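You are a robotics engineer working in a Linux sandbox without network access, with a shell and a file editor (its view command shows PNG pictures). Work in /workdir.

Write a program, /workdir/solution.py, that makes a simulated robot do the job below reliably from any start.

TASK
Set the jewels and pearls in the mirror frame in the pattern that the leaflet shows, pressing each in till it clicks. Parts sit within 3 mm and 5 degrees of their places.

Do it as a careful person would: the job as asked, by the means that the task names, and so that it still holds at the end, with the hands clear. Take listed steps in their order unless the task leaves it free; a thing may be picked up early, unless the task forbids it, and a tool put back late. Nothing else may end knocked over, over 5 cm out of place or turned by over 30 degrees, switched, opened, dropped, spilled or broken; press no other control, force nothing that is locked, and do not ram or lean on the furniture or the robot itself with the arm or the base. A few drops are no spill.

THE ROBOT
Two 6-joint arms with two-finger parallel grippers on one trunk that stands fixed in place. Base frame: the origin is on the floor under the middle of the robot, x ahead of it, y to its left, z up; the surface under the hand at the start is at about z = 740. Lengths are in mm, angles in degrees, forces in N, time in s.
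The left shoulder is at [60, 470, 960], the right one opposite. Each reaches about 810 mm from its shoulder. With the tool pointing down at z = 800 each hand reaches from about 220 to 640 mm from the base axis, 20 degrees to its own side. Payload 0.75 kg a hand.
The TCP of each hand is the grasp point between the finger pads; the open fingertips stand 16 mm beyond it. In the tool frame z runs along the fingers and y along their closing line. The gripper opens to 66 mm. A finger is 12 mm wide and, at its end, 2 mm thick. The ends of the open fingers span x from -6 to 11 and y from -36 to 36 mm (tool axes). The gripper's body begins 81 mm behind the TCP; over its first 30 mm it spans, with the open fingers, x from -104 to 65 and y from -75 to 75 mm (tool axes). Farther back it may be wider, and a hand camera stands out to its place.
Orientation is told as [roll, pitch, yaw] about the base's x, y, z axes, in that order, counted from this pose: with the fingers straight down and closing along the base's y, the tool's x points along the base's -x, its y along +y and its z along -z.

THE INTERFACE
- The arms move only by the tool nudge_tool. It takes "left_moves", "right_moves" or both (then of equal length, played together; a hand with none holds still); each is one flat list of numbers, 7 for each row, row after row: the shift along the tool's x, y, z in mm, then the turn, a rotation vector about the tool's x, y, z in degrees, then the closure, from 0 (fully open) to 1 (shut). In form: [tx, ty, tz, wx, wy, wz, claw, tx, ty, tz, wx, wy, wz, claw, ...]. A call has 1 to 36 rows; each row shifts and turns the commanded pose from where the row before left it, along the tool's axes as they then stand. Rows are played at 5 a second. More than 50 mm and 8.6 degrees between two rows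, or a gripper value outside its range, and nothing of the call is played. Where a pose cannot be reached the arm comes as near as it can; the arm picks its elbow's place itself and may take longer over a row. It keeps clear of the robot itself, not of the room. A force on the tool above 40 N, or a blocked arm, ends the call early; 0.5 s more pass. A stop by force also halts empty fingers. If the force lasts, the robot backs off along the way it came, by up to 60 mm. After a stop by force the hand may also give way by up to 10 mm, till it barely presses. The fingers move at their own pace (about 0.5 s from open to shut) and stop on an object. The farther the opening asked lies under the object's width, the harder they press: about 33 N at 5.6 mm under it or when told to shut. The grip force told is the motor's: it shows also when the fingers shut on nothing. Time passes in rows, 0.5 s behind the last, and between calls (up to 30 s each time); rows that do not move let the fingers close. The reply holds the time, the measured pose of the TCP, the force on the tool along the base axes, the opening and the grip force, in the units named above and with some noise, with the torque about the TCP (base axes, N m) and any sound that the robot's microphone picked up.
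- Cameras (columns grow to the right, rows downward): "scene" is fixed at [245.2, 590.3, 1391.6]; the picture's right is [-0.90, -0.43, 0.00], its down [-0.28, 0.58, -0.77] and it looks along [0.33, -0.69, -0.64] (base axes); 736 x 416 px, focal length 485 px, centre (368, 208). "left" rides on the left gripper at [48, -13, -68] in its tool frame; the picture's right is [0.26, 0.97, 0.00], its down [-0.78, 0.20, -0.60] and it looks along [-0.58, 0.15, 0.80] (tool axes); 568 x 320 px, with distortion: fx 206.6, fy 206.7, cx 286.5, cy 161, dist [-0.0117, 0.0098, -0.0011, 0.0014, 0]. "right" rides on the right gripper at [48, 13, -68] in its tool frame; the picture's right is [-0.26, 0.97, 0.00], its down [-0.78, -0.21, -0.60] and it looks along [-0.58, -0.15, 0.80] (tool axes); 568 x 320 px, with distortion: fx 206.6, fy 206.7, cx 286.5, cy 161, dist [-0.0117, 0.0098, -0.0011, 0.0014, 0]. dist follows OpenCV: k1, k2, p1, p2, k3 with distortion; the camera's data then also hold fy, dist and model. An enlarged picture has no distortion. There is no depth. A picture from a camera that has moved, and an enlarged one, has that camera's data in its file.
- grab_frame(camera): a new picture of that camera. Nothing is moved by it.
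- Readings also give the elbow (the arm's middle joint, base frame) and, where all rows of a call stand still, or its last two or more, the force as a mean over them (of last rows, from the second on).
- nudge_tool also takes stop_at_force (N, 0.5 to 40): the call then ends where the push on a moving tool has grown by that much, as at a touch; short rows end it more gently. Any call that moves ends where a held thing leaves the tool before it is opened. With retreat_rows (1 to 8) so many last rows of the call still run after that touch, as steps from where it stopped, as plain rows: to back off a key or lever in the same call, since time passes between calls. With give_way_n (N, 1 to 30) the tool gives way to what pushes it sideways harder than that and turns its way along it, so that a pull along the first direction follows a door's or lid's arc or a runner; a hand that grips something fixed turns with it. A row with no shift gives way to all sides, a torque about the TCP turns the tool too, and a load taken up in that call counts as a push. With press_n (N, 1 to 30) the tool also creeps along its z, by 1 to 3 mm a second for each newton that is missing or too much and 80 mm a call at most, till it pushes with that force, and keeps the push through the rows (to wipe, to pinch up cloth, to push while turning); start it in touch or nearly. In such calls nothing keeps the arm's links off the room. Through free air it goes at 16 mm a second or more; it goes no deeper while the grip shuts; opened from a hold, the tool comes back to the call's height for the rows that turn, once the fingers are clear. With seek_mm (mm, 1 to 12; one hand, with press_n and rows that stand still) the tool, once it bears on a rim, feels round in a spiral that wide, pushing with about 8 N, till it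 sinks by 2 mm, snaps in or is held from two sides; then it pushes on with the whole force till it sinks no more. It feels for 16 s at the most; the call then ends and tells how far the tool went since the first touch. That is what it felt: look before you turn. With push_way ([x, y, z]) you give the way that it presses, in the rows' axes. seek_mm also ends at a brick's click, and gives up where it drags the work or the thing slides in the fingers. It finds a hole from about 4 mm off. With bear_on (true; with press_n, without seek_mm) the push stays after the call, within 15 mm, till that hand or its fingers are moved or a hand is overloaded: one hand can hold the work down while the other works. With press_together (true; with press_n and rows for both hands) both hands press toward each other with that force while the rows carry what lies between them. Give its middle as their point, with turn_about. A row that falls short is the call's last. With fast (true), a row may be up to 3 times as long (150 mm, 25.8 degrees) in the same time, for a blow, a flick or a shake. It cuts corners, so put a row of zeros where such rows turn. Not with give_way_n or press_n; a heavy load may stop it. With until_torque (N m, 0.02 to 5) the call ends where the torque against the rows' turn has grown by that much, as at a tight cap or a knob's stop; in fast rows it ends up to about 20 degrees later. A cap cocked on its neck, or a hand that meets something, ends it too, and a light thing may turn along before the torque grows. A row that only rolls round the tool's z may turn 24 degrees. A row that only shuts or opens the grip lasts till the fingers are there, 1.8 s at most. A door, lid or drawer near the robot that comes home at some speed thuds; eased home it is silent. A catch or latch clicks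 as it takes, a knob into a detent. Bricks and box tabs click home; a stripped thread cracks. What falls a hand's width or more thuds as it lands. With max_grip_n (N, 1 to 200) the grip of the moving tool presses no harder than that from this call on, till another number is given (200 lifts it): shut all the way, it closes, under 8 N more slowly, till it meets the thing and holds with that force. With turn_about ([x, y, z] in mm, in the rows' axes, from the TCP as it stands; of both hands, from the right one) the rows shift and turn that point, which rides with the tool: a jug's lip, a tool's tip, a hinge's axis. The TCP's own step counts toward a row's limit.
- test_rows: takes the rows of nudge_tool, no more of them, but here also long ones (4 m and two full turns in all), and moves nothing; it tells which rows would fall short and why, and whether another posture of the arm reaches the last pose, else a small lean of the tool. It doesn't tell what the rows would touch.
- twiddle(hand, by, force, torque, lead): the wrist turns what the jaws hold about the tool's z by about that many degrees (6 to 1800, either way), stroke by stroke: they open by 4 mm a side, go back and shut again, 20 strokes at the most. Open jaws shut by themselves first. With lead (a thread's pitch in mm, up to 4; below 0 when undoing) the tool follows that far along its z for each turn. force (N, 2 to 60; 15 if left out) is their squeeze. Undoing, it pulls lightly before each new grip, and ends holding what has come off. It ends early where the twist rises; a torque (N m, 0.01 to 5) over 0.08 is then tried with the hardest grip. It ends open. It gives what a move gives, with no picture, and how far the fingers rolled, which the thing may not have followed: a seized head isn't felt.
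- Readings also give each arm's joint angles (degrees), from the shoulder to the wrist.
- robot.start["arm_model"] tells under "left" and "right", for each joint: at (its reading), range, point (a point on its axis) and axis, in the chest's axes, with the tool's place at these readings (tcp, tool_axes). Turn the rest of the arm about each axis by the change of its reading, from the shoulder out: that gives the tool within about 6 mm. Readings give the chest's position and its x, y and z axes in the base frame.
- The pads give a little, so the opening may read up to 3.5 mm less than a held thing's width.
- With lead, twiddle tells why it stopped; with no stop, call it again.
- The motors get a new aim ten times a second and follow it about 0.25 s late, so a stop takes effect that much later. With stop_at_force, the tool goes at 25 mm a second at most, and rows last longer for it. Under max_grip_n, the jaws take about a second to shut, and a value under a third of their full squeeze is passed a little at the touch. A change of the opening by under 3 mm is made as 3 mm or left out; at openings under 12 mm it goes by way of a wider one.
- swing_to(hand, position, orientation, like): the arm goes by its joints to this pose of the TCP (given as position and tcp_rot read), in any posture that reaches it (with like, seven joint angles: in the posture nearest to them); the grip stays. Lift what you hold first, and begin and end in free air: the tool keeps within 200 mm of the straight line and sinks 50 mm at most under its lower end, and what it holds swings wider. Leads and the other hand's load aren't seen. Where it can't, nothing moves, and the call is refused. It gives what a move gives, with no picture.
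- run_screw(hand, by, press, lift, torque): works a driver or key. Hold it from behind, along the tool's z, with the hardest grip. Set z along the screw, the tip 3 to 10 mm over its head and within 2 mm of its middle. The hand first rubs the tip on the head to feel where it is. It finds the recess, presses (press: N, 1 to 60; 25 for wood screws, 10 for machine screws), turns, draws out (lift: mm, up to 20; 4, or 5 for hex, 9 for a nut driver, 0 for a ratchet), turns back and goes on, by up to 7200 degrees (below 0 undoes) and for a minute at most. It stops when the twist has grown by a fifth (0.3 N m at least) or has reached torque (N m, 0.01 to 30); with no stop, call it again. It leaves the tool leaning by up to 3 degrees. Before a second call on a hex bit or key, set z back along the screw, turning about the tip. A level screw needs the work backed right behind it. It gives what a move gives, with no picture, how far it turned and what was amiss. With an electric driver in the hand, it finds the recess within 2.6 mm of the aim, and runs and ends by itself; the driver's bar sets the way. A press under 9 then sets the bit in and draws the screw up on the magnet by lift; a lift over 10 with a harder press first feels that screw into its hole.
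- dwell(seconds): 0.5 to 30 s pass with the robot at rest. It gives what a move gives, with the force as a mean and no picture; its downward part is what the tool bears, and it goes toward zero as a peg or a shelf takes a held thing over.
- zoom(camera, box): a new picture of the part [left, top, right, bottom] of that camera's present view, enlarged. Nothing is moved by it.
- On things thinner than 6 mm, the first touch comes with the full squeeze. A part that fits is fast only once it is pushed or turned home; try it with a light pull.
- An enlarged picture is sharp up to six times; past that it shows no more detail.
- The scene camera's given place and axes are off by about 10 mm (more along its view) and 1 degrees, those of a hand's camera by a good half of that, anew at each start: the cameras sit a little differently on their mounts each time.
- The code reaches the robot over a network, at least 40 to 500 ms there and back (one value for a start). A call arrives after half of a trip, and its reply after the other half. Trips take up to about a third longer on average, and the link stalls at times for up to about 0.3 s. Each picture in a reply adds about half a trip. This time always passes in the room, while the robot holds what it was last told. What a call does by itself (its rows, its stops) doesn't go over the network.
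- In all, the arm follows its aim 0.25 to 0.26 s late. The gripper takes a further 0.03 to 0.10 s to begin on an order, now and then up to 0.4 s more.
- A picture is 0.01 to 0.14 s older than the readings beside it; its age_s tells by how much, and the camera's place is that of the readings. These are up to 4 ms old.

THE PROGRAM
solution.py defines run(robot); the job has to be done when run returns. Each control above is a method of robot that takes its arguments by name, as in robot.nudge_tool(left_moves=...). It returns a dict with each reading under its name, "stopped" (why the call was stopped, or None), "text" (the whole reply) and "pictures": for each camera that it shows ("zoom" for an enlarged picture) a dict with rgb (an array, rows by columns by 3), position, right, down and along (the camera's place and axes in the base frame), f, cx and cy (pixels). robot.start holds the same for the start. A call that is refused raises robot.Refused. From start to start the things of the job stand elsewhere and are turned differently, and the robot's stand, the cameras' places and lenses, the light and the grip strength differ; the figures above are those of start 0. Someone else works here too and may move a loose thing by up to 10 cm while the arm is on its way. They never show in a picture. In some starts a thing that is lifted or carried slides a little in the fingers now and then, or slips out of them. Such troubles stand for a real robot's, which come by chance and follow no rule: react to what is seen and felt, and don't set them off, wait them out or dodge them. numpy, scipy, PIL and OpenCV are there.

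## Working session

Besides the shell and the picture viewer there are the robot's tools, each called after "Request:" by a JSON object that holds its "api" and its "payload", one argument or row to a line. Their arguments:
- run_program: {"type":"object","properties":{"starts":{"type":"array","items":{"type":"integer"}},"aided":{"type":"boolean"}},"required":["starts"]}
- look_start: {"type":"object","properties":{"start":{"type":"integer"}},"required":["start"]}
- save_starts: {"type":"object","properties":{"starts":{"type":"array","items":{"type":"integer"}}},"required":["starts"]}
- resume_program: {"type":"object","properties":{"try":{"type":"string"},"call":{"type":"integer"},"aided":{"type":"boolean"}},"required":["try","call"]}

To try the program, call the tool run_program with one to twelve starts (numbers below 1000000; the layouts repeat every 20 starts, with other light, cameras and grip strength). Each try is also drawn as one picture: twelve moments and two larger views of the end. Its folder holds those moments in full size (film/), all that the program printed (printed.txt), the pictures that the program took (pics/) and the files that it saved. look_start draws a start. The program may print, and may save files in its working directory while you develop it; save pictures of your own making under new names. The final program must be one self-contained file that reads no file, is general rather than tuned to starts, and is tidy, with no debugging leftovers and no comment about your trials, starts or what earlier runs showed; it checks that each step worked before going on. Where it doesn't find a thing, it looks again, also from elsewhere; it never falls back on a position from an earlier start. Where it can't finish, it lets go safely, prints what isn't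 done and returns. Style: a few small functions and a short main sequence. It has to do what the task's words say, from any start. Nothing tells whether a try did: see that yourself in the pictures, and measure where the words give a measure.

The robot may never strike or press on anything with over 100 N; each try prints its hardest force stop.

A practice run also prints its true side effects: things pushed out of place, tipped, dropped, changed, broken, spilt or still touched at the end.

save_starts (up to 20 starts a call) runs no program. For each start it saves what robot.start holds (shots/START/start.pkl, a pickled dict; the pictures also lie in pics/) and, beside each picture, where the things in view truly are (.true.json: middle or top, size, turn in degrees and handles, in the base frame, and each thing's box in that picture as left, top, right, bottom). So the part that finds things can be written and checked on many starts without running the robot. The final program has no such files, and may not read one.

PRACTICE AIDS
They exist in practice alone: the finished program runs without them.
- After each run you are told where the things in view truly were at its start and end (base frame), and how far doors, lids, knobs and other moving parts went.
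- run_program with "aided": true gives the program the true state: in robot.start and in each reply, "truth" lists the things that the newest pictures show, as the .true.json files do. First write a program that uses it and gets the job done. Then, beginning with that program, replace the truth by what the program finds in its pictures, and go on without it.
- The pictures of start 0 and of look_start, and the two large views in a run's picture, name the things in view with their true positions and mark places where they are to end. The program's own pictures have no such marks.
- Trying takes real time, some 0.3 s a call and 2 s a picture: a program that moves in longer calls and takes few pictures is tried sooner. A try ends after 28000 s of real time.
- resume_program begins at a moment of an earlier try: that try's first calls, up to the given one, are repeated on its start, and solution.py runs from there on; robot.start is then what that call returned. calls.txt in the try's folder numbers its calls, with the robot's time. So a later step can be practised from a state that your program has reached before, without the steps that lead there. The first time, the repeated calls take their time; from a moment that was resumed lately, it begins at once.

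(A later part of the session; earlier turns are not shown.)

```bash
cd /workdir; cat dev/build.sh; wc -l dev/p1.py dev/p2.py dev/dbg.py solution.py; ls runs | tail -5
```

```text
#!/bin/bash
cd /workdir
if [ "$1" = final ]; then cat dev/p1.py dev/p2.py | grep -v '#D$' > solution.py; else cat dev/p1.py dev/p2.py dev/dbg.py > solution.py; fi
python3 -m pyflakes solution.py 2>/dev/null; python3 -m py_compile solution.py; wc -l solution.py
   522 dev/p1.py
   848 dev/p2.py
    52 dev/dbg.py
  1422 solution.py
  2844 total
024_start176
024_start177
024_start178
024_start179
024_start180
```

```bash
cd /workdir; cat dev/p1.py
```

```text
"""Sets the jewels and pearls in the mirror frame in the pattern that the leaflet shows.

The scene camera reads the leaflet and finds the frame and the loose jewels. The frame is drawn
within easy reach; each jewel is taken, aimed and pressed under the eye of a hand camera till it
snaps; then the frame is pushed back. Poses are 4 x 4 matrices in the base frame; a step is a
shift (mm) followed by a rotation vector (degrees).
"""
import itertools
import re
from collections import Counter, namedtuple
from contextlib import suppress

import cv2
import numpy as np
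from numpy.linalg import inv, norm
from scipy.ndimage import gaussian_filter1d, maximum_filter1d
from scipy.optimize import linear_sum_assignment
from scipy.spatial.transform import Rotation

# The kit. The frame's origin is its middle, level with the rims; its x points to the crest.
STEPS = ("purple", "pearl", "pink", "blue")
SQUARE = ("purple",)
SOCKETS = [s for s in itertools.product(range(-2, 3), repeat=2) if 2 in np.abs(s)]
PITCH, HALF_FRAME, RIM_HEIGHT, SEAT_DEPTH = 40.0, 100.0, 14.0, 3.5
ROUND_RIM, SQUARE_RIM, HALF_RIM = 14.65, 14.1, 1.0
HUES = {"pink": 26, "purple": 57, "blue": 152}  # directions in the plane of log(R/G), log(B/G)
HUE_RANGES = {"pink": (0, 42), "purple": (31, 90), "blue": (110, 200)}  # under any light
YAWS = {"purple": (0, 22, -22, 45), "pearl": (0,), "pink": (0, 15), "blue": (0, 15)}  # worth trying in a fit

# The robot.
TIP = np.array([7.5, 0, 16])  # the fingertips' corner that is lowest when the tool leans out
DOWN = np.diag([-1.0, 1, -1])
UP = np.array([0.0, 0, 1])
TABLE = 740.0
SAG = 22.0  # by how much the tool may hang under its command
CREEP = 1.0  # by how much it creeps outward as it touches down
STIFFNESS = np.array([1100, 5500, 5000, 500, 800, 300])  # of the joints, N mm for each degree
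FRICTION = np.array([0.1, 0.85, 0.5, 0.15, 0.15, 0.15])  # degrees by which each joint trails
OFFSETS = (0.7, 0.7, 0.7, 2.5, 2.5, 2.5, 0.5, 0.5, 0.5, 2, 2, 2, 0.6, 0.6, 0.6)  # see Arm.predict

# The way of working.
WORK_SPOT = np.array([489.0, 2])  # with its middle here, every socket of the frame is within reach
TILTS = np.arange(0, 48, 2)  # how far the tool may lean out
FRAME_TILT = 36  # beyond this its camera could touch the jewels in the frame
GRIP_HEIGHT = 6.5  # of the fingertips over a jewel's foot
CARRY_HEIGHT = 30.0  # of the fingertips over the rims
OPEN, WIDE, LOOSE = 66.0, 46.0, 33.0  # openings: the full one, to go round a jewel, to let it go
HOOK_PLAY = 9.0  # of shut fingertips in a socket
NEAR_ENOUGH = 35.0  # for the frame to count as being where it should be
TOO_FAR = 500.0  # the cost of a move that can't be made

Jewel = namedtuple("Jewel", "kind pose")
Fit = namedtuple("Fit", "support pose step information")
Stance = namedtuple("Stance", "cost azimuth tilt")
Move = namedtuple("Move", "cost arm jewel socket")
Contact = namedtuple("Contact", "command z")


class Stuck(Exception):
    """The job can't go on."""


# ---------------------------------------------------------------- geometry

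def pose(rotation=np.eye(3), position=(0, 0, 0)):
    T = np.eye(4)
    T[:3, :3], T[:3, 3] = rotation, position
    return T


def turn(vector):
    return Rotation.from_rotvec(vector, degrees=True).as_matrix()


def upright(position, yaw=0.0):
    return pose(turn(UP * yaw), position)


def heading(vector):
    return np.degrees(np.arctan2(vector[1], vector[0]))


def lean(T):
    return np.degrees(np.arccos(np.clip(T[2, 2], -1, 1)))


def gap(A, B):
    return norm(A[:2, 3] - B[:2, 3])


def same(a, b, within=28):
    return a.kind == b.kind and gap(a.pose, b.pose) < within


def apply(T, points):
    return np.asarray(points, float) @ T[:3, :3].T + T[:3, 3]


def unit(v):
    return v / norm(v, axis=-1, keepdims=True)


def shifted(T, shift):
    return pose(T[:3, :3], T[:3, 3] + shift)


def stepped(T, step, pivot):
    R = turn(step[3:])
    return pose(R, pivot - R @ pivot + step[:3]) @ T


def nudged(tool, step):
    return stepped(tool, step, apply(tool, TIP))


def difference(A, B, point):
    """The step that takes pose B to pose A, at a point that rides with them."""
    rotation = Rotation.from_matrix(A[:3, :3] @ B[:3, :3].T).as_rotvec(degrees=True)
    return np.r_[apply(A, point) - apply(B, point), rotation]


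def spread(*deviations):
    return np.diag(np.square(deviations))


def ring(radius, z, count, phase=0):
    a = np.radians(phase + np.arange(count) * 360 / count)
    return np.stack([radius * np.cos(a), radius * np.sin(a), np.full(count, z)], -1)


def jewel_shape(kind):
    """Corner points of a jewel that stands on the origin."""
    if kind in SQUARE:
        return np.array([[sx * a * half, sy * b * half, z]
                         for half, z in ((11.5, 0), (11.5, 12.5), (9.3, 16.2), (6, 19))
                         for a, b in ((1, 0.852), (0.852, 1)) for sx in (-1, 1) for sy in (-1, 1)])
    if kind == "pearl":
        dome = [ring(12 * np.cos(a) ** 1.21, 11.7 + 9.3 * np.sin(a) ** 1.21, 36)
                for a in np.radians(np.arange(0, 90, 9))]
        return np.vstack([ring(12, 0, 36)] + dome)
    return np.vstack([ring(12.1, 0, 12), ring(12.1, 12.1, 12), ring(9.5, 16.6, 12, 15), ring(5.7, 19, 12)])


def rim_shape():
    """Points along the middle of the sockets' rims, and their outward directions."""
    points, normals, around = [], [], ring(1, 0, 36)
    for i, j in SOCKETS:
        centre = np.array([i, j, 0]) * PITCH
        if abs(i) == abs(j):
            for n, along in itertools.product(around[::9], np.linspace(-11, 11, 9)):
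                points.append(centre + SQUARE_RIM * n + along * np.cross(n, UP))
                normals.append(n)
        else:
            points += list(centre + ROUND_RIM * around)
            normals += list(around)
    return np.array(points), np.array(normals)


def finger_shape(sign, opening, backs, thick=0.17):
    """Corner points of a finger in the tool frame, at these distances behind its end."""
    return np.array([[2.5 + a * (5.6 + 0.3 * b), sign * (opening / 2 + y), 16.6 - b]
                     for b in backs for a in (-1, 1) for y in (-0.6, 1.9 + thick * b)])


SHAPES = {kind: jewel_shape(kind) for kind in STEPS}
RIMS = rim_shape()


# ---------------------------------------------------------------- pictures

def camera_pose(picture):
    u, _, v = np.linalg.svd(np.array([picture["right"], picture["down"], picture["along"]], float).T)
    return pose(u @ v, picture["position"])


class View:
    """A picture with its camera's pose and a mask of what is not hidden in it."""

    def __init__(self, picture, T=None):
        self.rgb = cv2.GaussianBlur(picture["rgb"].astype(np.float32), (0, 0), 0.8)
        self.raw = picture["rgb"]  #D
        self.f, self.centre = picture["f"], np.array([picture["cx"], picture["cy"]]) - 0.5
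        self.T = camera_pose(picture) if T is None else T
        self.eye = self.T[:3, 3]
        self.free = np.ones(self.rgb.shape[:2], np.float32)

    def project(self, points):
        c = apply(inv(self.T), points)
        return self.centre + self.f * c[..., :2] / np.maximum(c[..., 2:], 1e-3)

    def sample(self, points):
        """The colours seen at a 2-d array of points, and whether each is in plain view."""
        uv = np.clip(self.project(points), -1e4, 1e4).astype(np.float32)
        rgb, free = (cv2.remap(image, uv[..., 0], uv[..., 1], cv2.INTER_LINEAR) for image in (self.rgb, self.free))
        return rgb, free > 0.99

    def faces(self, place):
        """Whether the camera looks down on the place steeply enough to tell where it is."""
        return norm(place[:2] - self.eye[:2]) < 2.7 * (self.eye[2] - place[2])

    def shows(self, place):
        """Whether a jewel standing there would be in plain view."""
        return self.faces(place) and self.sample(place + np.array([ring(14, 0, 8), ring(14, 20, 8)]))[1].all()

    def hide(self, points):
        points = points[apply(inv(self.T), points)[:, 2] > 5]
        if len(points) > 2:
            cv2.fillConvexPoly(self.free, cv2.convexHull(np.round(self.project(points)).astype(np.int32)), 0)

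    def from_above(self, z, cell):
        """The reachable part of the plane at height z as a map: its points, colours and mask."""
        x, y = np.mgrid[250:800:cell, -550:550:cell]
        points = np.stack([x, y, np.full_like(x, z)], -1)
        rgb, free = self.sample(points)
        return points, balanced(rgb, rgb[free]), free


def chroma(rgb):
    log = np.log(rgb + 12)
    return log[..., [0, 2]] - log[..., 1:2]


def balanced(rgb, surroundings):
    """Takes out the colour cast, given surroundings that are mostly grey."""
    cast = np.clip(np.median(chroma(surroundings.reshape(-1, 3)), axis=0), -0.25, 0.25)
    return (rgb + 12) * np.exp([-cast[0], 0, -cast[1]]).astype(np.float32) - 11


def likeness(rgb, kind, strict=3.0):
    """How much each colour looks like gold, like white or like a coloured jewel, from 0 to 1."""
    c = chroma(rgb)
    if kind == "gold":
        return np.clip((-c[..., 1] - 0.22) / 0.2, 0, 1)
    if kind == "pearl":
        return np.clip((0.3 - norm(c, axis=-1)) / 0.1, 0, 1)
    along, across = np.moveaxis(c @ turn(UP * HUES[kind])[:2, :2], -1, 0)
    return np.clip((along - strict * abs(across) - 0.05) / 0.2, 0, 1)


def disc(size):
    return cv2.getStructuringElement(cv2.MORPH_ELLIPSE, (size, size))


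def blobs(mask, least, most):
    """Middles (column, row) and boxes' sizes of the patches with an area in this range."""
    _, _, stats, middles = cv2.connectedComponentsWithStats(mask.astype(np.uint8))
    keep = [k for k in range(1, len(stats)) if least <= stats[k, 4] <= most]
    return middles[keep], stats[keep, 2:4]


def outline(view, corners):
    """Points spread evenly along the silhouette of a convex body, and their outward directions."""
    hull = corners[cv2.convexHull(view.project(corners).astype(np.float32), returnPoints=False)[:, 0]]
    hull = np.vstack([hull, hull[:1]])
    way = np.r_[0, np.cumsum(norm(np.diff(view.project(hull), axis=0), axis=1))]
    marks = (np.arange(90) + 0.5) / 90 * way[-1]
    points = np.stack([np.interp(marks, way, hull[:, k]) for k in range(3)], -1)
    normals = unit(np.cross(points - view.eye, np.diff(hull, axis=0)[np.searchsorted(way, marks) - 1]))
    return points, normals * np.sign((normals * (points - corners.mean(0))).sum(1))[:, None]


def along_outline(view, kind, T, scales):
    """Samples the picture along a jewel's silhouette, shrunk or grown by each of the scales."""
    middle = apply(T, 10 * UP)
    return view.sample(middle + np.multiply.outer(scales, outline(view, apply(T, SHAPES[kind]))[0] - middle))


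def has_colour(view, kind, T):
    """Whether the inside of a jewel's silhouette has the colour of its kind."""
    rgb, free = along_outline(view, kind, T, (0.3, 0.55, 0.8))
    if kind == "pearl":
        return all(likeness(rgb[free], other, 1.3).sum() < 0.2 * free.sum() for other in HUES)
    return HUE_RANGES[kind][0] < heading(chroma(rgb[free]).sum(0)) % 360 < HUE_RANGES[kind][1]


def is_pearl(view, T):
    """Whether a light patch is white and has darker ground all round it."""
    inside, outside = along_outline(view, "pearl", T, (0.25, 1.45))[0].min(-1)
    return outside.max() < 0.78 * np.median(inside) and has_colour(view, "pearl", T)


def find_frame(view, z):
    """The rough pose of the frame: the best match of a gold border with a crest, or None."""
    cell = 2.5
    points, rgb, free = view.from_above(z, cell)
    gold = ((likeness(rgb, "gold") - 0.4) * free).astype(np.float32)
    grid = np.stack(np.mgrid[-165:165.1:cell, -165:165.1:cell], -1)
    best = (0.2, None)
    for yaw in range(0, 360, 4):
        x, y = np.moveaxis(grid @ turn(UP * yaw)[:2, :2], -1, 0)
        out = np.maximum(abs(x), abs(y))
        plate = (out > 60) & (out < HALF_FRAME) | (x > HALF_FRAME) & (np.hypot(x - 88, y) < 42)
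        template = np.where(plate, 1.0, -1.0 * ((out > HALF_FRAME) & (out < 132)))
        match = cv2.filter2D(gold, -1, template / plate.sum(), borderType=cv2.BORDER_CONSTANT)
        if match.max() > best[0]:
            best = (match.max(), upright(points.reshape(-1, 3)[match.argmax()], yaw))
    note("   find_frame", best[0])  #D
    return best[1]


def find_jewels(view, z):
    """Kinds and rough places of the jewel-sized patches on the plane at height z."""
    points, rgb, free = view.from_above(z + 11, 1.0)
    light = np.clip(rgb.mean(-1), 0, 255).astype(np.uint8)
    found = []
    for kind in STEPS:
        mask = (likeness(rgb, kind) > 0.5) & free
        if kind == "pearl":
            mask &= light > 1.3 * cv2.morphologyEx(light, cv2.MORPH_OPEN, disc(37)) + 10
        mask = cv2.morphologyEx(mask.astype(np.uint8), cv2.MORPH_CLOSE, disc(3))
        for (column, row), size in zip(*blobs(cv2.morphologyEx(mask, cv2.MORPH_OPEN, disc(11)), 200, 1400)):
            place = points[0, 0] + [row, column, -11]
            if size.min() > 14 and size.max() < 70 and (kind != "pearl" or is_pearl(view, upright(place))):
                found.append((kind, place))
    return found


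def colourful_spots(view):
    """The picture's places (column, row) where gold and all the jewels' colours lie close together."""
    rgb = balanced(view.rgb, view.rgb[view.rgb.mean(-1) > np.percentile(view.rgb.mean(-1), 85)])
    mix = np.prod([cv2.GaussianBlur(likeness(rgb, kind, 1.0), (0, 0), 10) for kind in ("gold", *HUES)], 0)
    mix *= cv2.GaussianBlur(rgb.mean(-1), (0, 0), 20) ** 6
    rows, columns = np.nonzero((mix == cv2.dilate(mix, disc(41))) & (mix > 0))
    return np.stack([columns, rows], -1)[np.argsort(-mix[rows, columns])[:3]]


def read_pattern(view):
    """Finds the leaflet's drawing of the full frame by its purple corners: {socket: kind}, or None."""
    rgb = balanced(view.rgb, view.rgb[view.rgb.mean(-1) > np.percentile(view.rgb.mean(-1), 70)])
    maps = {kind: cv2.blur(likeness(rgb, kind), (3, 3)) for kind in STEPS + ("gold",)}
    corners = blobs(maps["purple"] > 0.5, 8, 2500)[0]
    best = (0.0, None)
    for a, b, d in itertools.permutations(corners, 3):
        (bx, by), (dx, dy) = b - a, d - a
        sides = sorted([np.hypot(bx, by), np.hypot(dx, dy)])
        if sides[1] > 2.5 * sides[0] or bx * dy - by * dx < 0.5 * sides[0] * sides[1]:
            continue
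        gaps = norm(corners - (b + d - a), axis=1)
        if gaps.min() < 0.25 * sides[0]:
            H = cv2.getPerspectiveTransform(np.float32([[2, 2], [2, -2], [-2, -2], [-2, 2]]),
                                            np.float32([a, b, corners[gaps.argmin()], d]))
            best = max(best, rate_drawing(maps, H), key=lambda rated: rated[0])
    note("   pattern", best[0])  #D
    return best[1]


def rate_drawing(maps, H):
    """How well the grid H covers a full frame with its crest ahead, and the pattern that it shows."""
    def at(kind, spots):
        uv = cv2.perspectiveTransform(np.float32([spots]), H)
        return cv2.remap(maps[kind], uv[..., 0], uv[..., 1], cv2.INTER_LINEAR)[0]

    votes = np.array([at(kind, SOCKETS) for kind in STEPS])
    beyond = np.array([[x, y] for x in (2.65, 2.8, 2.95) for y in (-0.4, 0, 0.4)])
    crest = [at("gold", beyond @ turn(UP * yaw)[:2, :2]).mean() for yaw in (0, 90, 180, 270)]
    border = at("gold", [[s * 2.35, t] for s in (-1, 1) for t in (-1.5, -0.5, 0.5, 1.5)]).mean()
    if votes.max(0).min() < 0.4 or border < 0.4 or crest[0] < max(crest[1:]) + 0.15:
        return 0.0, None
    return votes.max(0).mean() + border + crest[0], {s: STEPS[k] for s, k in zip(SOCKETS, votes.argmax(0))}


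def find_mount(view, opening):
    """The camera's true pose in the tool frame, from the open fingertips against a light ground."""
    x, y = np.mgrid[35:-25:-0.1, -55:55:0.1]
    rgb, free = view.sample(np.stack([x, y, np.full_like(x, TIP[2])], -1))
    grey = rgb.mean(-1)
    dark = free & (grey < 0.55 * np.median(grey[free & (abs(y) < 15)]))
    corners, offsets = [], np.arange(-9.5, 10) / 10
    for sign in (-1, 1):
        count, labels, stats, _ = cv2.connectedComponentsWithStats((dark & (y * sign > 12)).astype(np.uint8))
        if count < 2:
            return None
        inward = np.where(labels == 1 + stats[1:, 4].argmax(), x - 0.5 * sign * y, -np.inf)
        i, j = np.unravel_index(inward.argmax(), x.shape)
        if not 10 <= i < len(x) - 60 or abs(y[i, j]) > 53:
            return None
        across = np.diff(grey[i + 10:i + 60, j - 10:j + 11].mean(0)) ** 2
        along = np.diff(grey[i - 10:i + 11, j + sign * 8 - 2:j + sign * 8 + 3].mean(1)) ** 2
        corners.append([x[i, j] - along @ offsets / along.sum(), y[i, j] + across @ offsets / across.sum(), TIP[2]])
    a, b = np.array(corners) - view.eye
    twist, scale = 90 - heading(b - a), opening / norm(b - a)
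    if abs(twist) > 5 or abs(scale - 1) > 0.33:
        return None
    return pose(turn(UP * twist) @ view.T[:3, :3], TIP - turn(UP * twist) @ (a + b) / 2 * scale)


# ---------------------------------------------------------------- fitting shapes to edges

def align(scores, offsets, J, noise, cov, centre, blur, tries):
    """The step that lays model points on their edges.

    scores[p, k] tells how much of an edge lies offsets[k] from point p; J turns a step into the
    points' offsets; centre and cov describe the step's prior. Several first guesses are refined
    from coarse to fine. Gives the best step, the trust in each point and the information gained.
    """
    prior, rows, cell = inv(cov), np.arange(len(J)), offsets[1] - offsets[0]
    steps = np.random.default_rng(0).standard_normal((tries, 6)) @ np.linalg.cholesky(cov).T + centre
    steps[0] = 0
    JJ = (J[:, :, None] * J[:, None]).reshape(len(J), 36)
    for width in np.geomspace(blur, cell, 6):
        kernel = np.exp(-0.5 * ((offsets[:, None] - offsets) / width) ** 2)
        mass = scores @ kernel
        mean, trust = (scores * offsets) @ kernel / (mass + 1e-9), mass / (mass + 0.6)
        trust[:, [0, -1]] = 0
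        for _ in range(4):
            at = np.clip(np.round((steps @ J.T - offsets[0]) / cell).astype(int), 0, len(offsets) - 1)
            weight = trust[rows, at] / (width ** 2 + noise ** 2) / 3
            H = (weight @ JJ).reshape(-1, 6, 6) + prior
            steps = np.linalg.solve(H, ((weight * mean[rows, at]) @ J + prior @ centre)[..., None])[..., 0]
    best = (trust[rows, at].sum(1) - 0.5 * ((steps - centre) @ prior * (steps - centre)).sum(1)).argmax()
    return steps[best], trust[rows, at[best]], H[best] - prior


def refine(edges, guess, pivot, cov, rounds, total):
    """Improves a step from the guess in rounds of (reach, blur, tries); edges(pose, reach) scores the picture."""
    for reach, blur, tries in rounds:
        points, normals, noise, offsets, scores = edges(stepped(guess, total, pivot), reach)
        if len(points) < 15:
            return Fit(0.0, guess, 0 * total, None)
        J = np.hstack([normals, np.radians(np.cross(points - pivot - total[:3], normals))])
        step, trust, information = align(scores, offsets, J, noise, cov, -total, blur, tries)
        total = total + step
    support = trust.sum() / max(len(trust), 28) - 0.015 * np.log1p(total @ inv(cov) @ total)
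    return Fit(support, stepped(guess, total, pivot), total, information)


def fit(edges, guess, pivot, cov, rounds, scatter, count):
    """The best of many refinements: from the guess, from steps scattered round it, and from near the best."""
    jumps = np.random.default_rng(0).standard_normal((count, 6)) @ np.linalg.cholesky(cov + scatter).T
    best = refine(edges, guess, pivot, cov, rounds, np.zeros(6))
    for k, jump in enumerate(jumps):
        first = jump if k < count / 2 else best.step + 0.35 * jump
        best = max(best, refine(edges, guess, pivot, cov, rounds, first), key=lambda f: f.support)
    return best


def profiles(view, points, normals, tangents, offsets, width):
    """Colours along a line through each point, and where these lines are in plain view."""
    lines = points[:, None] + offsets[:, None] * normals[:, None]
    samples = [view.sample(lines + side * tangents[:, None]) for side in (0, -width, width)]
    return np.mean([rgb for rgb, _ in samples], 0), samples[0][1]


def ahead(profile, cells):
    return np.roll(profile, -cells, 1)


def rim_edges(view, frame, reach):
    """Scores for a silver band between gold across each visible piece of the rims."""
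    points, normals = apply(frame, RIMS[0]), RIMS[1] @ frame[:3, :3].T
    tangents = np.cross(normals, frame[:3, 2])
    uv = view.project(points)
    a, b = unit(view.project(points + 0.1 * tangents) - uv + 1e-9), view.project(points + 0.1 * normals) - uv
    sharpness = 10 * np.abs(a[:, 0] * b[:, 1] - a[:, 1] * b[:, 0])
    keep = (sharpness > 0.7) & view.sample(points[None])[1][0]
    points, normals, tangents, sharpness = points[keep], normals[keep], tangents[keep], sharpness[keep]
    if not keep.any():
        return points, None, None, None, None
    cell = 0.2
    offsets, half = np.arange(-reach - 2, reach + 2 + cell / 2, cell), round(HALF_RIM / cell)
    rgb, free = profiles(view, points, normals, tangents, offsets, 0.5)
    log = np.log(gaussian_filter1d(rgb, 0.7, axis=1) + 15)
    gold = log[..., 0] - log[..., 2]
    more_gold, lighter = np.gradient(gold, cell, axis=1), np.gradient(log[..., 1], cell, axis=1)

    def peaks(slope):
        strength = (slope * np.hypot(0.5, 1.5 / sharpness)[:, None] / 0.12) ** 2
        return strength / (1 + strength) * (slope / (maximum_filter1d(slope, 7, axis=1) + 1e-6)) ** 3

    outer = ahead(peaks(np.hypot(2 * np.maximum(more_gold, 0), 0.5 * lighter)), half)
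    inner = ahead(peaks(np.hypot(2 * np.maximum(-more_gold, 0), 0.7 * lighter)), -half)
    silver = np.clip((np.maximum(ahead(gold, 2 * half), ahead(gold, -2 * half)) - gold + 0.05) / 0.25, 0, 1)
    scores = silver * (0.25 * outer + 0.15 * inner + 0.6 * outer * inner) * (free & ahead(free, 2 * half))
    sight, within = unit(np.cross(points - view.eye, tangents)), abs(offsets) <= reach
    return points, sight / (sight * normals).sum(1)[:, None], 0.4 / sharpness, offsets[within], scores[:, within]


def fit_frame(view, guess, pivot, cov):
    rounds = ((9, 1.2, 60), (4, 1, 15), (2.5, 0.8, 1), (2.5, 0.4, 1))
    return fit(lambda T, reach: rim_edges(view, T, reach), guess, pivot, cov, rounds, spread(6, 6, 4, 1, 1, 1.5), 40)


def glare(view, frame):
    """The share of the visible rims that lie where the light turns the gold white."""
    rgb, free = view.sample(apply(frame, RIMS[0][:, None] + np.array([[-4], [-2.5], [2.5]]) * RIMS[1][:, None]))
    return (np.median(rgb.min(-1), axis=1)[free[:, 1]] > 190).sum() / (free[:, 1].sum() + 1)


def jewel_edges(view, kind, T, reach):
    """Scores for the border between a jewel and its background. Once close, its colour has to be right too."""
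    points, normals = outline(view, apply(T, SHAPES[kind]))
    keep = view.sample(points[None])[1][0]
    keep &= reach > 1 or has_colour(view, kind, T)
    points, normals = points[keep], normals[keep]
    if not keep.any():
        return points, None, None, None, None
    cell, pixel = 0.1, norm(points.mean(0) - view.eye) / view.f
    offsets = np.arange(-reach - 1, reach + 1 + cell / 2, cell)
    k = int(np.clip(np.hypot(0.25, 2.5 * pixel) / cell, 3, 10))
    rgb, free = profiles(view, points, normals, unit(np.cross(normals, points - view.eye)), offsets, 0.3)
    rgb = gaussian_filter1d(rgb, 1, axis=1)
    slope = np.gradient(np.log(rgb + 15), axis=1) * k
    jump = norm(slope - np.median([ahead(slope, -k), ahead(slope, k), 0 * slope], axis=0), axis=-1)
    edge = jump ** 2 / (jump ** 2 + 0.06 ** 2) * (jump / (maximum_filter1d(jump, 2 * k + 1, axis=1) + 1e-6)) ** 6
    if kind == "pearl":
        light, gold = np.log(rgb.mean(-1) + 12), chroma(rgb) @ [1, -1]
        contrast = np.maximum(ahead(light, -2 * k) - ahead(light, k), ahead(gold, k) - ahead(gold, -k))
        calm = 1 / (1 + (norm(ahead(slope, k + 1), axis=-1) / 0.06) ** 2)
        fitting = np.clip(0.4 + 3 * contrast, 0.3, 1) * (0.15 + 0.85 * calm)
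    else:
        like = likeness(rgb, kind, 1.3)
        fitting = (0.1 + 0.9 * ahead(like, -k)) * (1 - 0.9 * ahead(like, k + 2))
    scores, within = edge * fitting * (ahead(free, k) & ahead(free, -k)), abs(offsets) <= reach
    return points, normals, np.full(len(points), 0.3 * pixel), offsets[within], scores[:, within]


def fit_jewel(view, kind, guess, cov, yaws=(0,)):
    reach = np.clip(1 + 2.2 * np.sqrt(cov[0, 0]), 3, 10)
    rounds = ((reach, min(reach / 3, 2), 50), (1.5, 0.5, 1), (1, 0.25, 1), (1, 0.15, 1))
    fits = [fit(lambda T, r: jewel_edges(view, kind, T, r), guess @ upright((0, 0, 0), yaw),
                apply(guess, 9 * UP), cov, rounds, spread(2, 2, 2, 1, 1, 1), 12) for yaw in yaws]
    return max(fits, key=lambda f: f.support)
```

```bash
cd /workdir; sed -n 1,430p dev/p2.py
```

```text
# ---------------------------------------------------------------- an arm

def tool_pose(tip, azimuth, tilt):
    """The tool with its fingertips at a point, leaning out by tilt toward the azimuth."""
    R = turn(UP * azimuth) @ turn([0, -tilt, 0]) @ DOWN
    return pose(R, np.asarray(tip, float) - R @ TIP)


def pinch_pose(base, stance, height=GRIP_HEIGHT):
    """The tool with the ends of its fingers centred on the axis of a pose, this high along it."""
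    back = (5 - 3.5 * min(1, stance.tilt / 20)) * np.cos(np.radians(stance.tilt))
    local = stance.azimuth - heading(base[:, 0])
    return base @ tool_pose(turn(UP * local) @ [-back, 0, height], local, stance.tilt)


def setting_pose(kind, held, goal, stance):
    """The tool's pose, near the stance's azimuth, that stands the held jewel on the goal."""
    spin = stance.azimuth - heading((goal @ inv(held))[:, 1]) + 90
    spin = 90 * round(spin / 90) if kind in SQUARE else spin
    return goal @ upright((0, 0, 0), spin) @ inv(held)


def zoom(robot, camera, middle, half):
    """An enlarged picture round a place (column, row), half high to each side."""
    size = np.array(robot.start["pictures"][camera]["rgb"].shape[1::-1])
    half = size / 2 * np.clip(2 * half / size[1], 1 / 6, 1)
    middle = np.clip(middle, half, size - half)
    box = np.round([*(middle - half), *(middle + half)]).astype(int).tolist()
    return robot.zoom(camera=camera, box=box)["pictures"]["zoom"]


class Belief:
    """The sockets that have clicked, and a Kalman filter for the frame's pose and the arms' offsets."""

    def __init__(self):
        self.x, self.P = np.zeros(34), spread(20, 20, 6, 3, *OFFSETS, *OFFSETS)
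        self.x[2] = TABLE + RIM_HEIGHT + 7
        self.snapped, self.pops = set(), []

    @property
    def clicked(self):
        return self.snapped.difference(*self.pops)

    @property
    def frame(self):
        return upright(self.x[:3], self.x[3])

    def socket(self, socket, frame=None):
        return (self.frame if frame is None else frame) @ upright((*np.multiply(socket, PITCH), 0))

    def place_frame(self, T):
        self.x[[0, 1, 3]] = T[0, 3], T[1, 3], heading(T[:, 0])

    def doubt_frame(self, mm, degrees):
        self.P[:4, :4] += spread(mm, mm, 0, degrees)

    def learn(self, H, surprise, noise):
        """Takes in a sight of the frame. A great surprise means that it has moved, or else wrong offsets."""
        def unlikely():
            return surprise @ inv(H @ self.P @ H.T + noise) @ surprise > 25

        if unlikely():
            self.doubt_frame(norm(surprise[:2]) / 2, abs(surprise[5]) / 2)
        if unlikely():
            self.P[4:, 4:] += 0.2 * spread(*OFFSETS, *OFFSETS) * H[:, 4:].any(0)
        gain = self.P @ H.T @ inv(H @ self.P @ H.T + noise)
        self.x, self.P = self.x + gain @ surprise, self.P - gain @ H @ self.P
        self.P[4:, 4:] += 0.001 * spread(*OFFSETS, *OFFSETS)

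    def hear(self, sounds, tip):
        """A snap is the jewel at the fingertips going home; a pop is one of the nearest coming out again."""
        for sound in re.findall("snap|pop", sounds):
            nearest = sorted(SOCKETS, key=lambda s: gap(self.socket(s), upright(tip)))
            if sound == "snap":
                self.forget(nearest[0])
                self.snapped.add(nearest[0])
            elif self.snapped:
                self.pops.append([s for s in nearest if s in self.snapped][:3])

    def forget(self, socket):
        """Drops what was heard from a socket: its snap, and one of the pops that it may have made."""
        self.snapped.discard(socket)
        for pop in [pop for pop in self.pops if socket in pop][:1]:
            self.pops.remove(pop)


class Arm:
    """One arm with its hand camera. Goals are true poses; the soft joints' lag is made up for."""

    def __init__(self, robot, side, belief):
        self.robot, self.side, self.belief = robot, side, belief
        self.sign, self.slot = (1, slice(4, 19)) if side == "left" else (-1, slice(19, 34))
        model, self.joints = robot.start["arm_model"][side], [0, 1, 3, 4, 5, 6]
        self.home = np.array(model["at"])[self.joints]
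        self.pivots = np.array(model["point"])[self.joints] + robot.start["chest position"]
        self.axes = unit(np.array(model["axis"])[self.joints])
        self.shoulder, elbow, wrist = self.pivots[[1, 2, 4]]
        self.upper, self.fore = norm(elbow - self.shoulder), norm(wrist - elbow)
        self.hand = norm(np.add(model["tcp"], robot.start["chest position"]) - wrist)
        self.lowest = np.degrees(np.arcsin(unit(elbow - self.shoulder)[2])) + self.home[1] - model["range"][1][1]
        self.update(robot.start)
        self.command, self.opening, self.camera = self.read, OPEN, robot.start["pictures"][side]
        self.mount = inv(self.read) @ camera_pose(self.camera)

    def update(self, reply):
        rotation = Rotation.from_euler("xyz", reply[f"{self.side}_tcp_rot"], degrees=True).as_matrix()
        self.read = pose(rotation @ DOWN, reply[f"{self.side}_position"])
        self.angles = np.array(reply[f"{self.side}_joint angles"])[self.joints]
        self.width, self.load = reply[f"{self.side}_grip_width"], reply[f"{self.side}_force"][2]
        self.belief.hear(str(reply.get("heard")), self.tip)

    def chain(self, angles):
        """How the tool has moved from its home, and the steps that a degree of each joint gives."""
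        T, pivots, axes = np.eye(4), [], []
        for pivot, axis, angle in zip(self.pivots, self.axes, angles - self.home):
            pivots.append(apply(T, pivot))
            axes.append(T[:3, :3] @ axis)
            T = T @ stepped(np.eye(4), np.r_[0, 0, 0, axis * angle], pivot)
        return T, np.hstack([np.radians(np.cross(axes, apply(self.read, TIP) - pivots)), axes]).T

    def predict(self):
        """The tool's true pose, its change with each offset, and the play that no offset explains.

        The offsets: one for each joint, a sag of the three pitching joints, a shift and a turn.
        """
        x, (T, J) = self.belief.x[self.slot], self.chain(self.angles)
        bend = np.eye(6, 9)
        bend[[1, 2, 4], [6, 7, 8]] = J[2, [1, 2, 4]] / [10, 6, 2]
        true = self.chain(self.angles + bend @ x[:9])[0] @ inv(T) @ self.read
        true = stepped(true, np.r_[x[9:12], true[:3, :3] @ x[12:]], apply(true, TIP))
        H = np.hstack([J @ bend, np.eye(6)])
        H[3:, 12:] = true[:3, :3]
        return true, H, J @ spread(0.1, 0.1, 0.1, 0.3, 0.3, 0.3) @ J.T + spread(0.4, 0.4, 0.4, 0.2, 0.2, 0.2)

    @property
    def true(self):
        return self.predict()[0]

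    @property
    def tip(self):
        return apply(self.true, TIP)

    @property
    def holding(self):
        return self.opening == 0 and self.width > 12

    @property
    def nod(self):
        """The step by which the shoulder alone lifts the fingertips a millimetre."""
        step = self.chain(self.angles)[1][:, 1]
        return step / step[2]

    def miss(self, T):
        """The step by which the tool would pass T if the shoulder alone lowered it, and its height over T."""
        step = difference(T, self.true, TIP)
        return step - step[2] * self.nod, -step[2]

    def outward(self, T):
        return unit((T[:3, 3] - self.shoulder) * [1, 1, 0])

    def slack(self, T):
        """How much farther the wrist could reach than it has to for T."""
        return self.upper + self.fore - norm(apply(T, -self.hand * UP) - self.shoulder)

    def posture(self, T):
        """For a pose, the degrees that the shoulder has to spare and by which the wrist is bent down."""
        wrist = apply(T, -self.hand * UP) - self.shoulder
        reach = min(norm(wrist), self.upper + self.fore - 1)
        rise = np.arcsin(wrist[2] / reach) + np.arccos(
            (self.upper ** 2 + reach ** 2 - self.fore ** 2) / (2 * self.upper * reach))
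        forearm = unit(wrist - self.upper * (np.cos(rise) * unit(wrist * [1, 1, 0]) + np.sin(rise) * UP))
        down = T[2, 2] < forearm[2] * (forearm @ T[:3, 2]) - 0.03
        return np.degrees(rise) - self.lowest, np.degrees(np.arccos(forearm @ T[:3, 2])) * down

    def strain(self, T):
        """0 for an easy pose; it grows near the end of the reach and where the wrist gets straight."""
        spare, bend = self.posture(T)
        if self.slack(T) < 20 or spare < 5 or bend < 16:
            return np.inf
        return 2 * max(0, 8 - spare) + 0.5 * max(0, 30 - bend)

    def route(self, goal, pace):
        """The path to a command. Where the wrist would get straight on the way, the tool is stood up."""
        step = difference(goal, self.command, TIP)
        worst = min((nudged(self.command, k / 10 * step) for k in range(1, 10)), key=lambda T: self.posture(T)[1])
        via = tool_pose(apply(worst, TIP), heading(worst[:, 1]) - 90, max(0, lean(worst @ pose(DOWN)) - 30))
        return [(via, pace)] * int(self.posture(worst)[1] < 12) + [(goal, pace)]

    def play(self, path, rest=0):
        """Moves the command through (pose, mm a row) pairs; True if nothing stopped the arm."""
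        rows, claw = [], 1 - self.opening / OPEN
        for goal, pace in path:
            step = difference(goal, self.command, (0, 0, 0))
            count = int(np.ceil(max(1, norm(step[:3]) / pace, norm(step[3:]) / 7)))
            for _ in range(count):
                R = self.command[:3, :3]
                rows.append([*(step[:3] / count) @ R, *(step[3:] / count) @ R, claw])
                self.command = stepped(self.command, step / count, self.command[:3, 3])
        rows += [[0, 0, 0, 0, 0, 0, claw]] * rest
        for first in range(0, len(rows), 36):
            reply = self.robot.nudge_tool(**{f"{self.side}_moves": np.ravel(rows[first:first + 36]).tolist()})
            self.update(reply)
            trace(self, reply)  #D
            if reply["stopped"] or "out of reach" in reply["text"]:
                self.command = self.read
                return False
        return True

    def grip(self, opening):
        self.opening = opening
        self.play([], rest=3)

    def rise(self, z):
        for _ in range(4):
            if self.tip[2] < z:
                self.play([(nudged(self.command, (z + 10 - self.tip[2]) * self.nod), 14)])

    def lower(self, z):
        for _ in range(4):
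            if self.tip[2] > z + 1.5:
                self.play([(nudged(self.command, min(-1.5, 0.8 * (z - self.tip[2])) * self.nod), 3)])

    def travel(self, T, height, pace=35):
        """Goes up to the height, across to over T, and stays there."""
        above = shifted(T, max(0, height + 4 - apply(T, TIP)[2]) * UP)
        above = shifted(above, np.clip(self.slack(above) - 25, 0, SAG) * UP)
        self.rise(height)
        start, held = self.command, self.holding
        for attempt in range(4):
            if attempt == 2:
                self.play([(start, pace)])
                self.swing_home()
            goal = nudged(self.read, difference(above, self.true, TIP))
            if self.play(self.route(goal, pace)) or held != self.holding:
                return
            self.rise(height)
        raise Stuck(f"the {self.side} arm can't get to {apply(T, TIP).round()}")

    def swing_home(self):
        """Takes the arm by its joints out of a posture in which straight moves fail."""
        start = [self.robot.start[f"{self.side}_{name}"] for name in ("position", "tcp_rot", "joint angles")]
        with suppress(self.robot.Refused):
            self.update(self.robot.swing_to(hand=self.side, position=start[0], orientation=start[1], like=start[2]))
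            self.command = self.read

    def settle(self, T, height, tolerance, tries=5):
        """Comes to rest this high over T, from the same side each time so that the joints' friction repeats."""
        out = self.outward(T)
        for gain in (1, 0.8, 0.5, 0.4, 0.4)[:tries]:
            goal = nudged(self.command, gain * (difference(T, self.true, TIP) + height * self.nod))
            start = nudged(goal, np.r_[22 * UP - 5 * out + 4 * np.cross(UP, out), goal[:3, :3] @ [1, 0, 1]])
            if not self.play([*self.route(start, 25), (shifted(goal, 8 * UP), 8), (goal, 4)], rest=1):
                return
            aside, over = self.miss(T)
            if norm(aside[:2]) < tolerance and norm(aside[3:]) < 1.5 and -2.5 < over - height < 5:
                return

    def touch(self, z):
        """Goes down till the tool bears on something near height z."""
        command, top, nod = self.command, self.tip[2], self.nod
        for down in np.arange(2.5, top - z + 10, 2.5):
            if not self.play([(nudged(command, -down * nod), 3)]):
                return Contact(self.command, self.tip[2])
            if down - (top - self.tip[2]) > (3 if self.tip[2] < z + 2.5 else 7):
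                break
        return Contact(nudged(command, (self.tip[2] - top) * nod), self.tip[2])

    def loaded(self, T, force, way=-UP):
        """The command for a tool that came down on T to go on along way and to exert this force.

        Each joint is asked for its share of the force, and for its friction where it turns back.
        """
        home, J = self.chain(self.angles)
        before, after = (np.sign(np.linalg.solve(J, np.r_[v, 0, 0, 0])) for v in (-UP, way))
        extra = np.degrees(force @ J[:3]) / STIFFNESS + FRICTION * (after - before)
        return self.chain(self.angles + extra)[0] @ inv(home) @ T

    def push(self, contact, force):
        """Bears down on what was touched, following it as it sinks; True unless stopped.

        A stretched arm draws inward as it presses, so the push asked of it leans out with the reach.
        """
        sunk = shifted(contact.command, min(0, self.tip[2] - contact.z) * UP)
        reach = (self.tip - self.shoulder) * [1, 1, 0]
        way = np.interp(norm(reach), (540, 700), (0, 0.48)) * unit(reach) - UP
        return self.play([(self.loaded(sunk, force * way), 6)], rest=2)

    def shove(self, contact, shift, down):
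        """Drags what the fingertips are hooked in, with just the force it takes; gives how far they took it."""
        start, moved, force = self.tip, np.zeros(3), 3
        for _ in range(30):
            rest = shift - moved
            if rest @ unit(shift) < 2.5 or force > 25:
                break
            way = unit(rest)
            goal = shifted(contact.command, moved + min(norm(rest), 7) * way)
            went = self.play([(self.loaded(goal, force * way - down * UP, way), 8)])
            step = (self.tip - start) * [1, 1, 0] - moved
            if not went or norm(step) > 20:
                break
            moved = moved + step
            force, down = force + 1.5 * (norm(step) < 3), min(down + 1.5 * (self.tip[2] > start[2] + 1), 12)
        self.play([(shifted(contact.command, (self.tip - start) * [1, 1, 0]), 10)])
        return moved

    def look(self, centre=None, radius=None):
        """A picture of the whole view, or of the surroundings of a point, with the fingers masked."""
        true, size = self.true, np.array(self.camera["rgb"].shape[1::-1])
        middle, half = size / 2, size[1] / 2
        if centre is not None:
            middle = View(self.camera, true @ self.mount).project(centre)
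            half = self.camera["f"] * radius / max(apply(inv(true @ self.mount), centre)[2], 30)
        view = View(zoom(self.robot, self.side, middle, half), true @ self.mount)
        view.tool = true  #D
        for sign in (-1, 1):
            view.hide(apply(true, finger_shape(sign, self.width, range(0, 80, 6))))
            view.hide(apply(true, finger_shape(sign, self.width, range(46, 80, 6), 0.42)))
        return view

    def park(self, x=265, height=65, azimuth=-40):
        self.travel(tool_pose((x, self.sign * 330, TABLE + height), self.sign * azimuth, 0), TABLE + min(height, 60))

    def calibrate(self):
        """Measures where the camera truly sits on the hand. Shadows can mislead, so two views have to agree."""
        found = []
        for place in ((240, 60, 30), (250, 60, -70), (265, 35, -40), (260, 45, -10), (290, 55, -40), (240, 80, 10)):
            self.park(*place)
            view = self.look(apply(self.true, (2, 0, TIP[2])), 38)
            view.free[:], view.T, view.eye = 1, self.mount, self.mount[:3, 3]
            mount = find_mount(view, self.width)
            note("mount", mount if mount is None else mount[:3, 3])  #D
            if mount is not None:
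                if any(norm((mount - other)[:3, 3]) < 0.5 for other in found):
                    self.mount = mount
                    return self.park()
                found.append(mount)
        raise Stuck(f"the {self.side} camera doesn't make out its fingertips")


# ---------------------------------------------------------------- the job

class Job:
    def __init__(self, robot):
        self.robot, self.belief = robot, Belief()
        self.arms = [Arm(robot, side, self.belief) for side in ("left", "right")]
        self.active, self.scene_error, self.home, self.origin = None, np.zeros(3), None, None
        self.pattern, self.filled, self.loose, self.misses, self.vacated = {}, set(), [], [], []

    @property
    def ground(self):
        return self.belief.x[2] - RIM_HEIGHT

    @property
    def safe(self):
        return self.belief.x[2] + CARRY_HEIGHT

    def seated(self, socket):
        return Jewel(self.pattern[socket], shifted(self.belief.socket(socket), -SEAT_DEPTH * UP))

    def empty(self, kind):
        return [s for s in SOCKETS if self.pattern[s] == kind and s not in self.filled]

    def on_frame(self, place, margin=0):
        return abs(apply(inv(self.belief.frame), place)[:2]).max() < HALF_FRAME + margin

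    def use(self, arm):
        """Gets the other arm out of the way."""
        if self.active not in (None, arm):
            self.active.park()
        self.active = arm

    # ---- looking

    def scene(self, centre=None, radius=None):
        """The scene camera's picture, or an enlarged part of it round a point."""
        T = shifted(camera_pose(self.robot.start["pictures"]["scene"]), self.scene_error)
        if centre is None:
            return View(self.robot.grab_frame(camera="scene")["pictures"]["scene"], T)
        whole = View(self.robot.start["pictures"]["scene"], T)
        return View(zoom(self.robot, "scene", whole.project(centre), whole.f * radius / norm(centre - whole.eye)), T)

    def lookouts(self, spots=(None,)):
        """Wide views of the work: the scene camera's of these spots, then each hand's from high up."""
        self.use(None)
        for spot in spots:
            yield self.scene(spot, 210)
        for (x, y, azimuth, tilt), arm in itertools.product(((530, 230, -15, 4), (480, 90, -25, 16)), self.arms):
            self.use(arm)
            arm.opening = OPEN
            arm.travel(tool_pose((x, arm.sign * y, TABLE + 150), arm.sign * azimuth, tilt), self.safe)
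            yield arm.look()

    def read_leaflet(self):
        for view in self.lookouts():
            for spot in colourful_spots(view):
                pattern = read_pattern(View(zoom(self.robot, self.active.side if self.active else "scene", spot, 65)))
                if pattern:
                    self.pattern = pattern
                    note("pattern", [pattern[s] for s in SOCKETS])  #D
                    return
        raise Stuck("the leaflet's pattern can't be read")

    def locate_frame(self):
        for view in self.lookouts():
            frame = find_frame(view, self.belief.x[2] - SEAT_DEPTH)
            if frame is not None:
                self.belief.place_frame(frame)
                self.belief.doubt_frame(8, 3)
                return
        raise Stuck("the frame can't be found")

    def see_frame(self, arm, view, guess=None):
        """Fits the rims in a hand's view and learns from it: the frame as it lies by the hand, or None."""
        true, sensitivity, play = arm.predict()
        tip, frame, H = apply(true, TIP), self.belief.frame, np.zeros((6, 34))
        H[:3, :3], H[:, arm.slot] = np.eye(3), -sensitivity
        H[:, 3] = np.r_[np.radians(np.cross(UP, tip - frame[:3, 3])), UP]
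        for socket in self.filled:
            shape = SHAPES[self.pattern[socket]] * [1.04, 1.04, 1] - 0.7 * SEAT_DEPTH * UP
            view.hide(apply(self.belief.socket(socket, guess), shape))
        cov = 2 * (H @ self.belief.P @ H.T + play) + spread(1.5, 1.5, 1, 0.4, 0.4, 0.4)
        found = fit_frame(view, frame if guess is None else guess, tip, cov)
        if found.support < 0.48:
            freer = fit_frame(view, found.pose, tip, spread(6, 6, 6, 4, 4, 4))
            found = freer if freer.support > found.support + 0.03 else found
        surprise = difference(found.pose, frame, apply(inv(frame), tip))
        note("   frame", surprise, "glare", float(glare(view, found.pose)), found.support, picture(view, found.pose))  #D
        if found.support < np.interp(glare(view, found.pose), (0, 0.25), (0.36, 0.3)):
```

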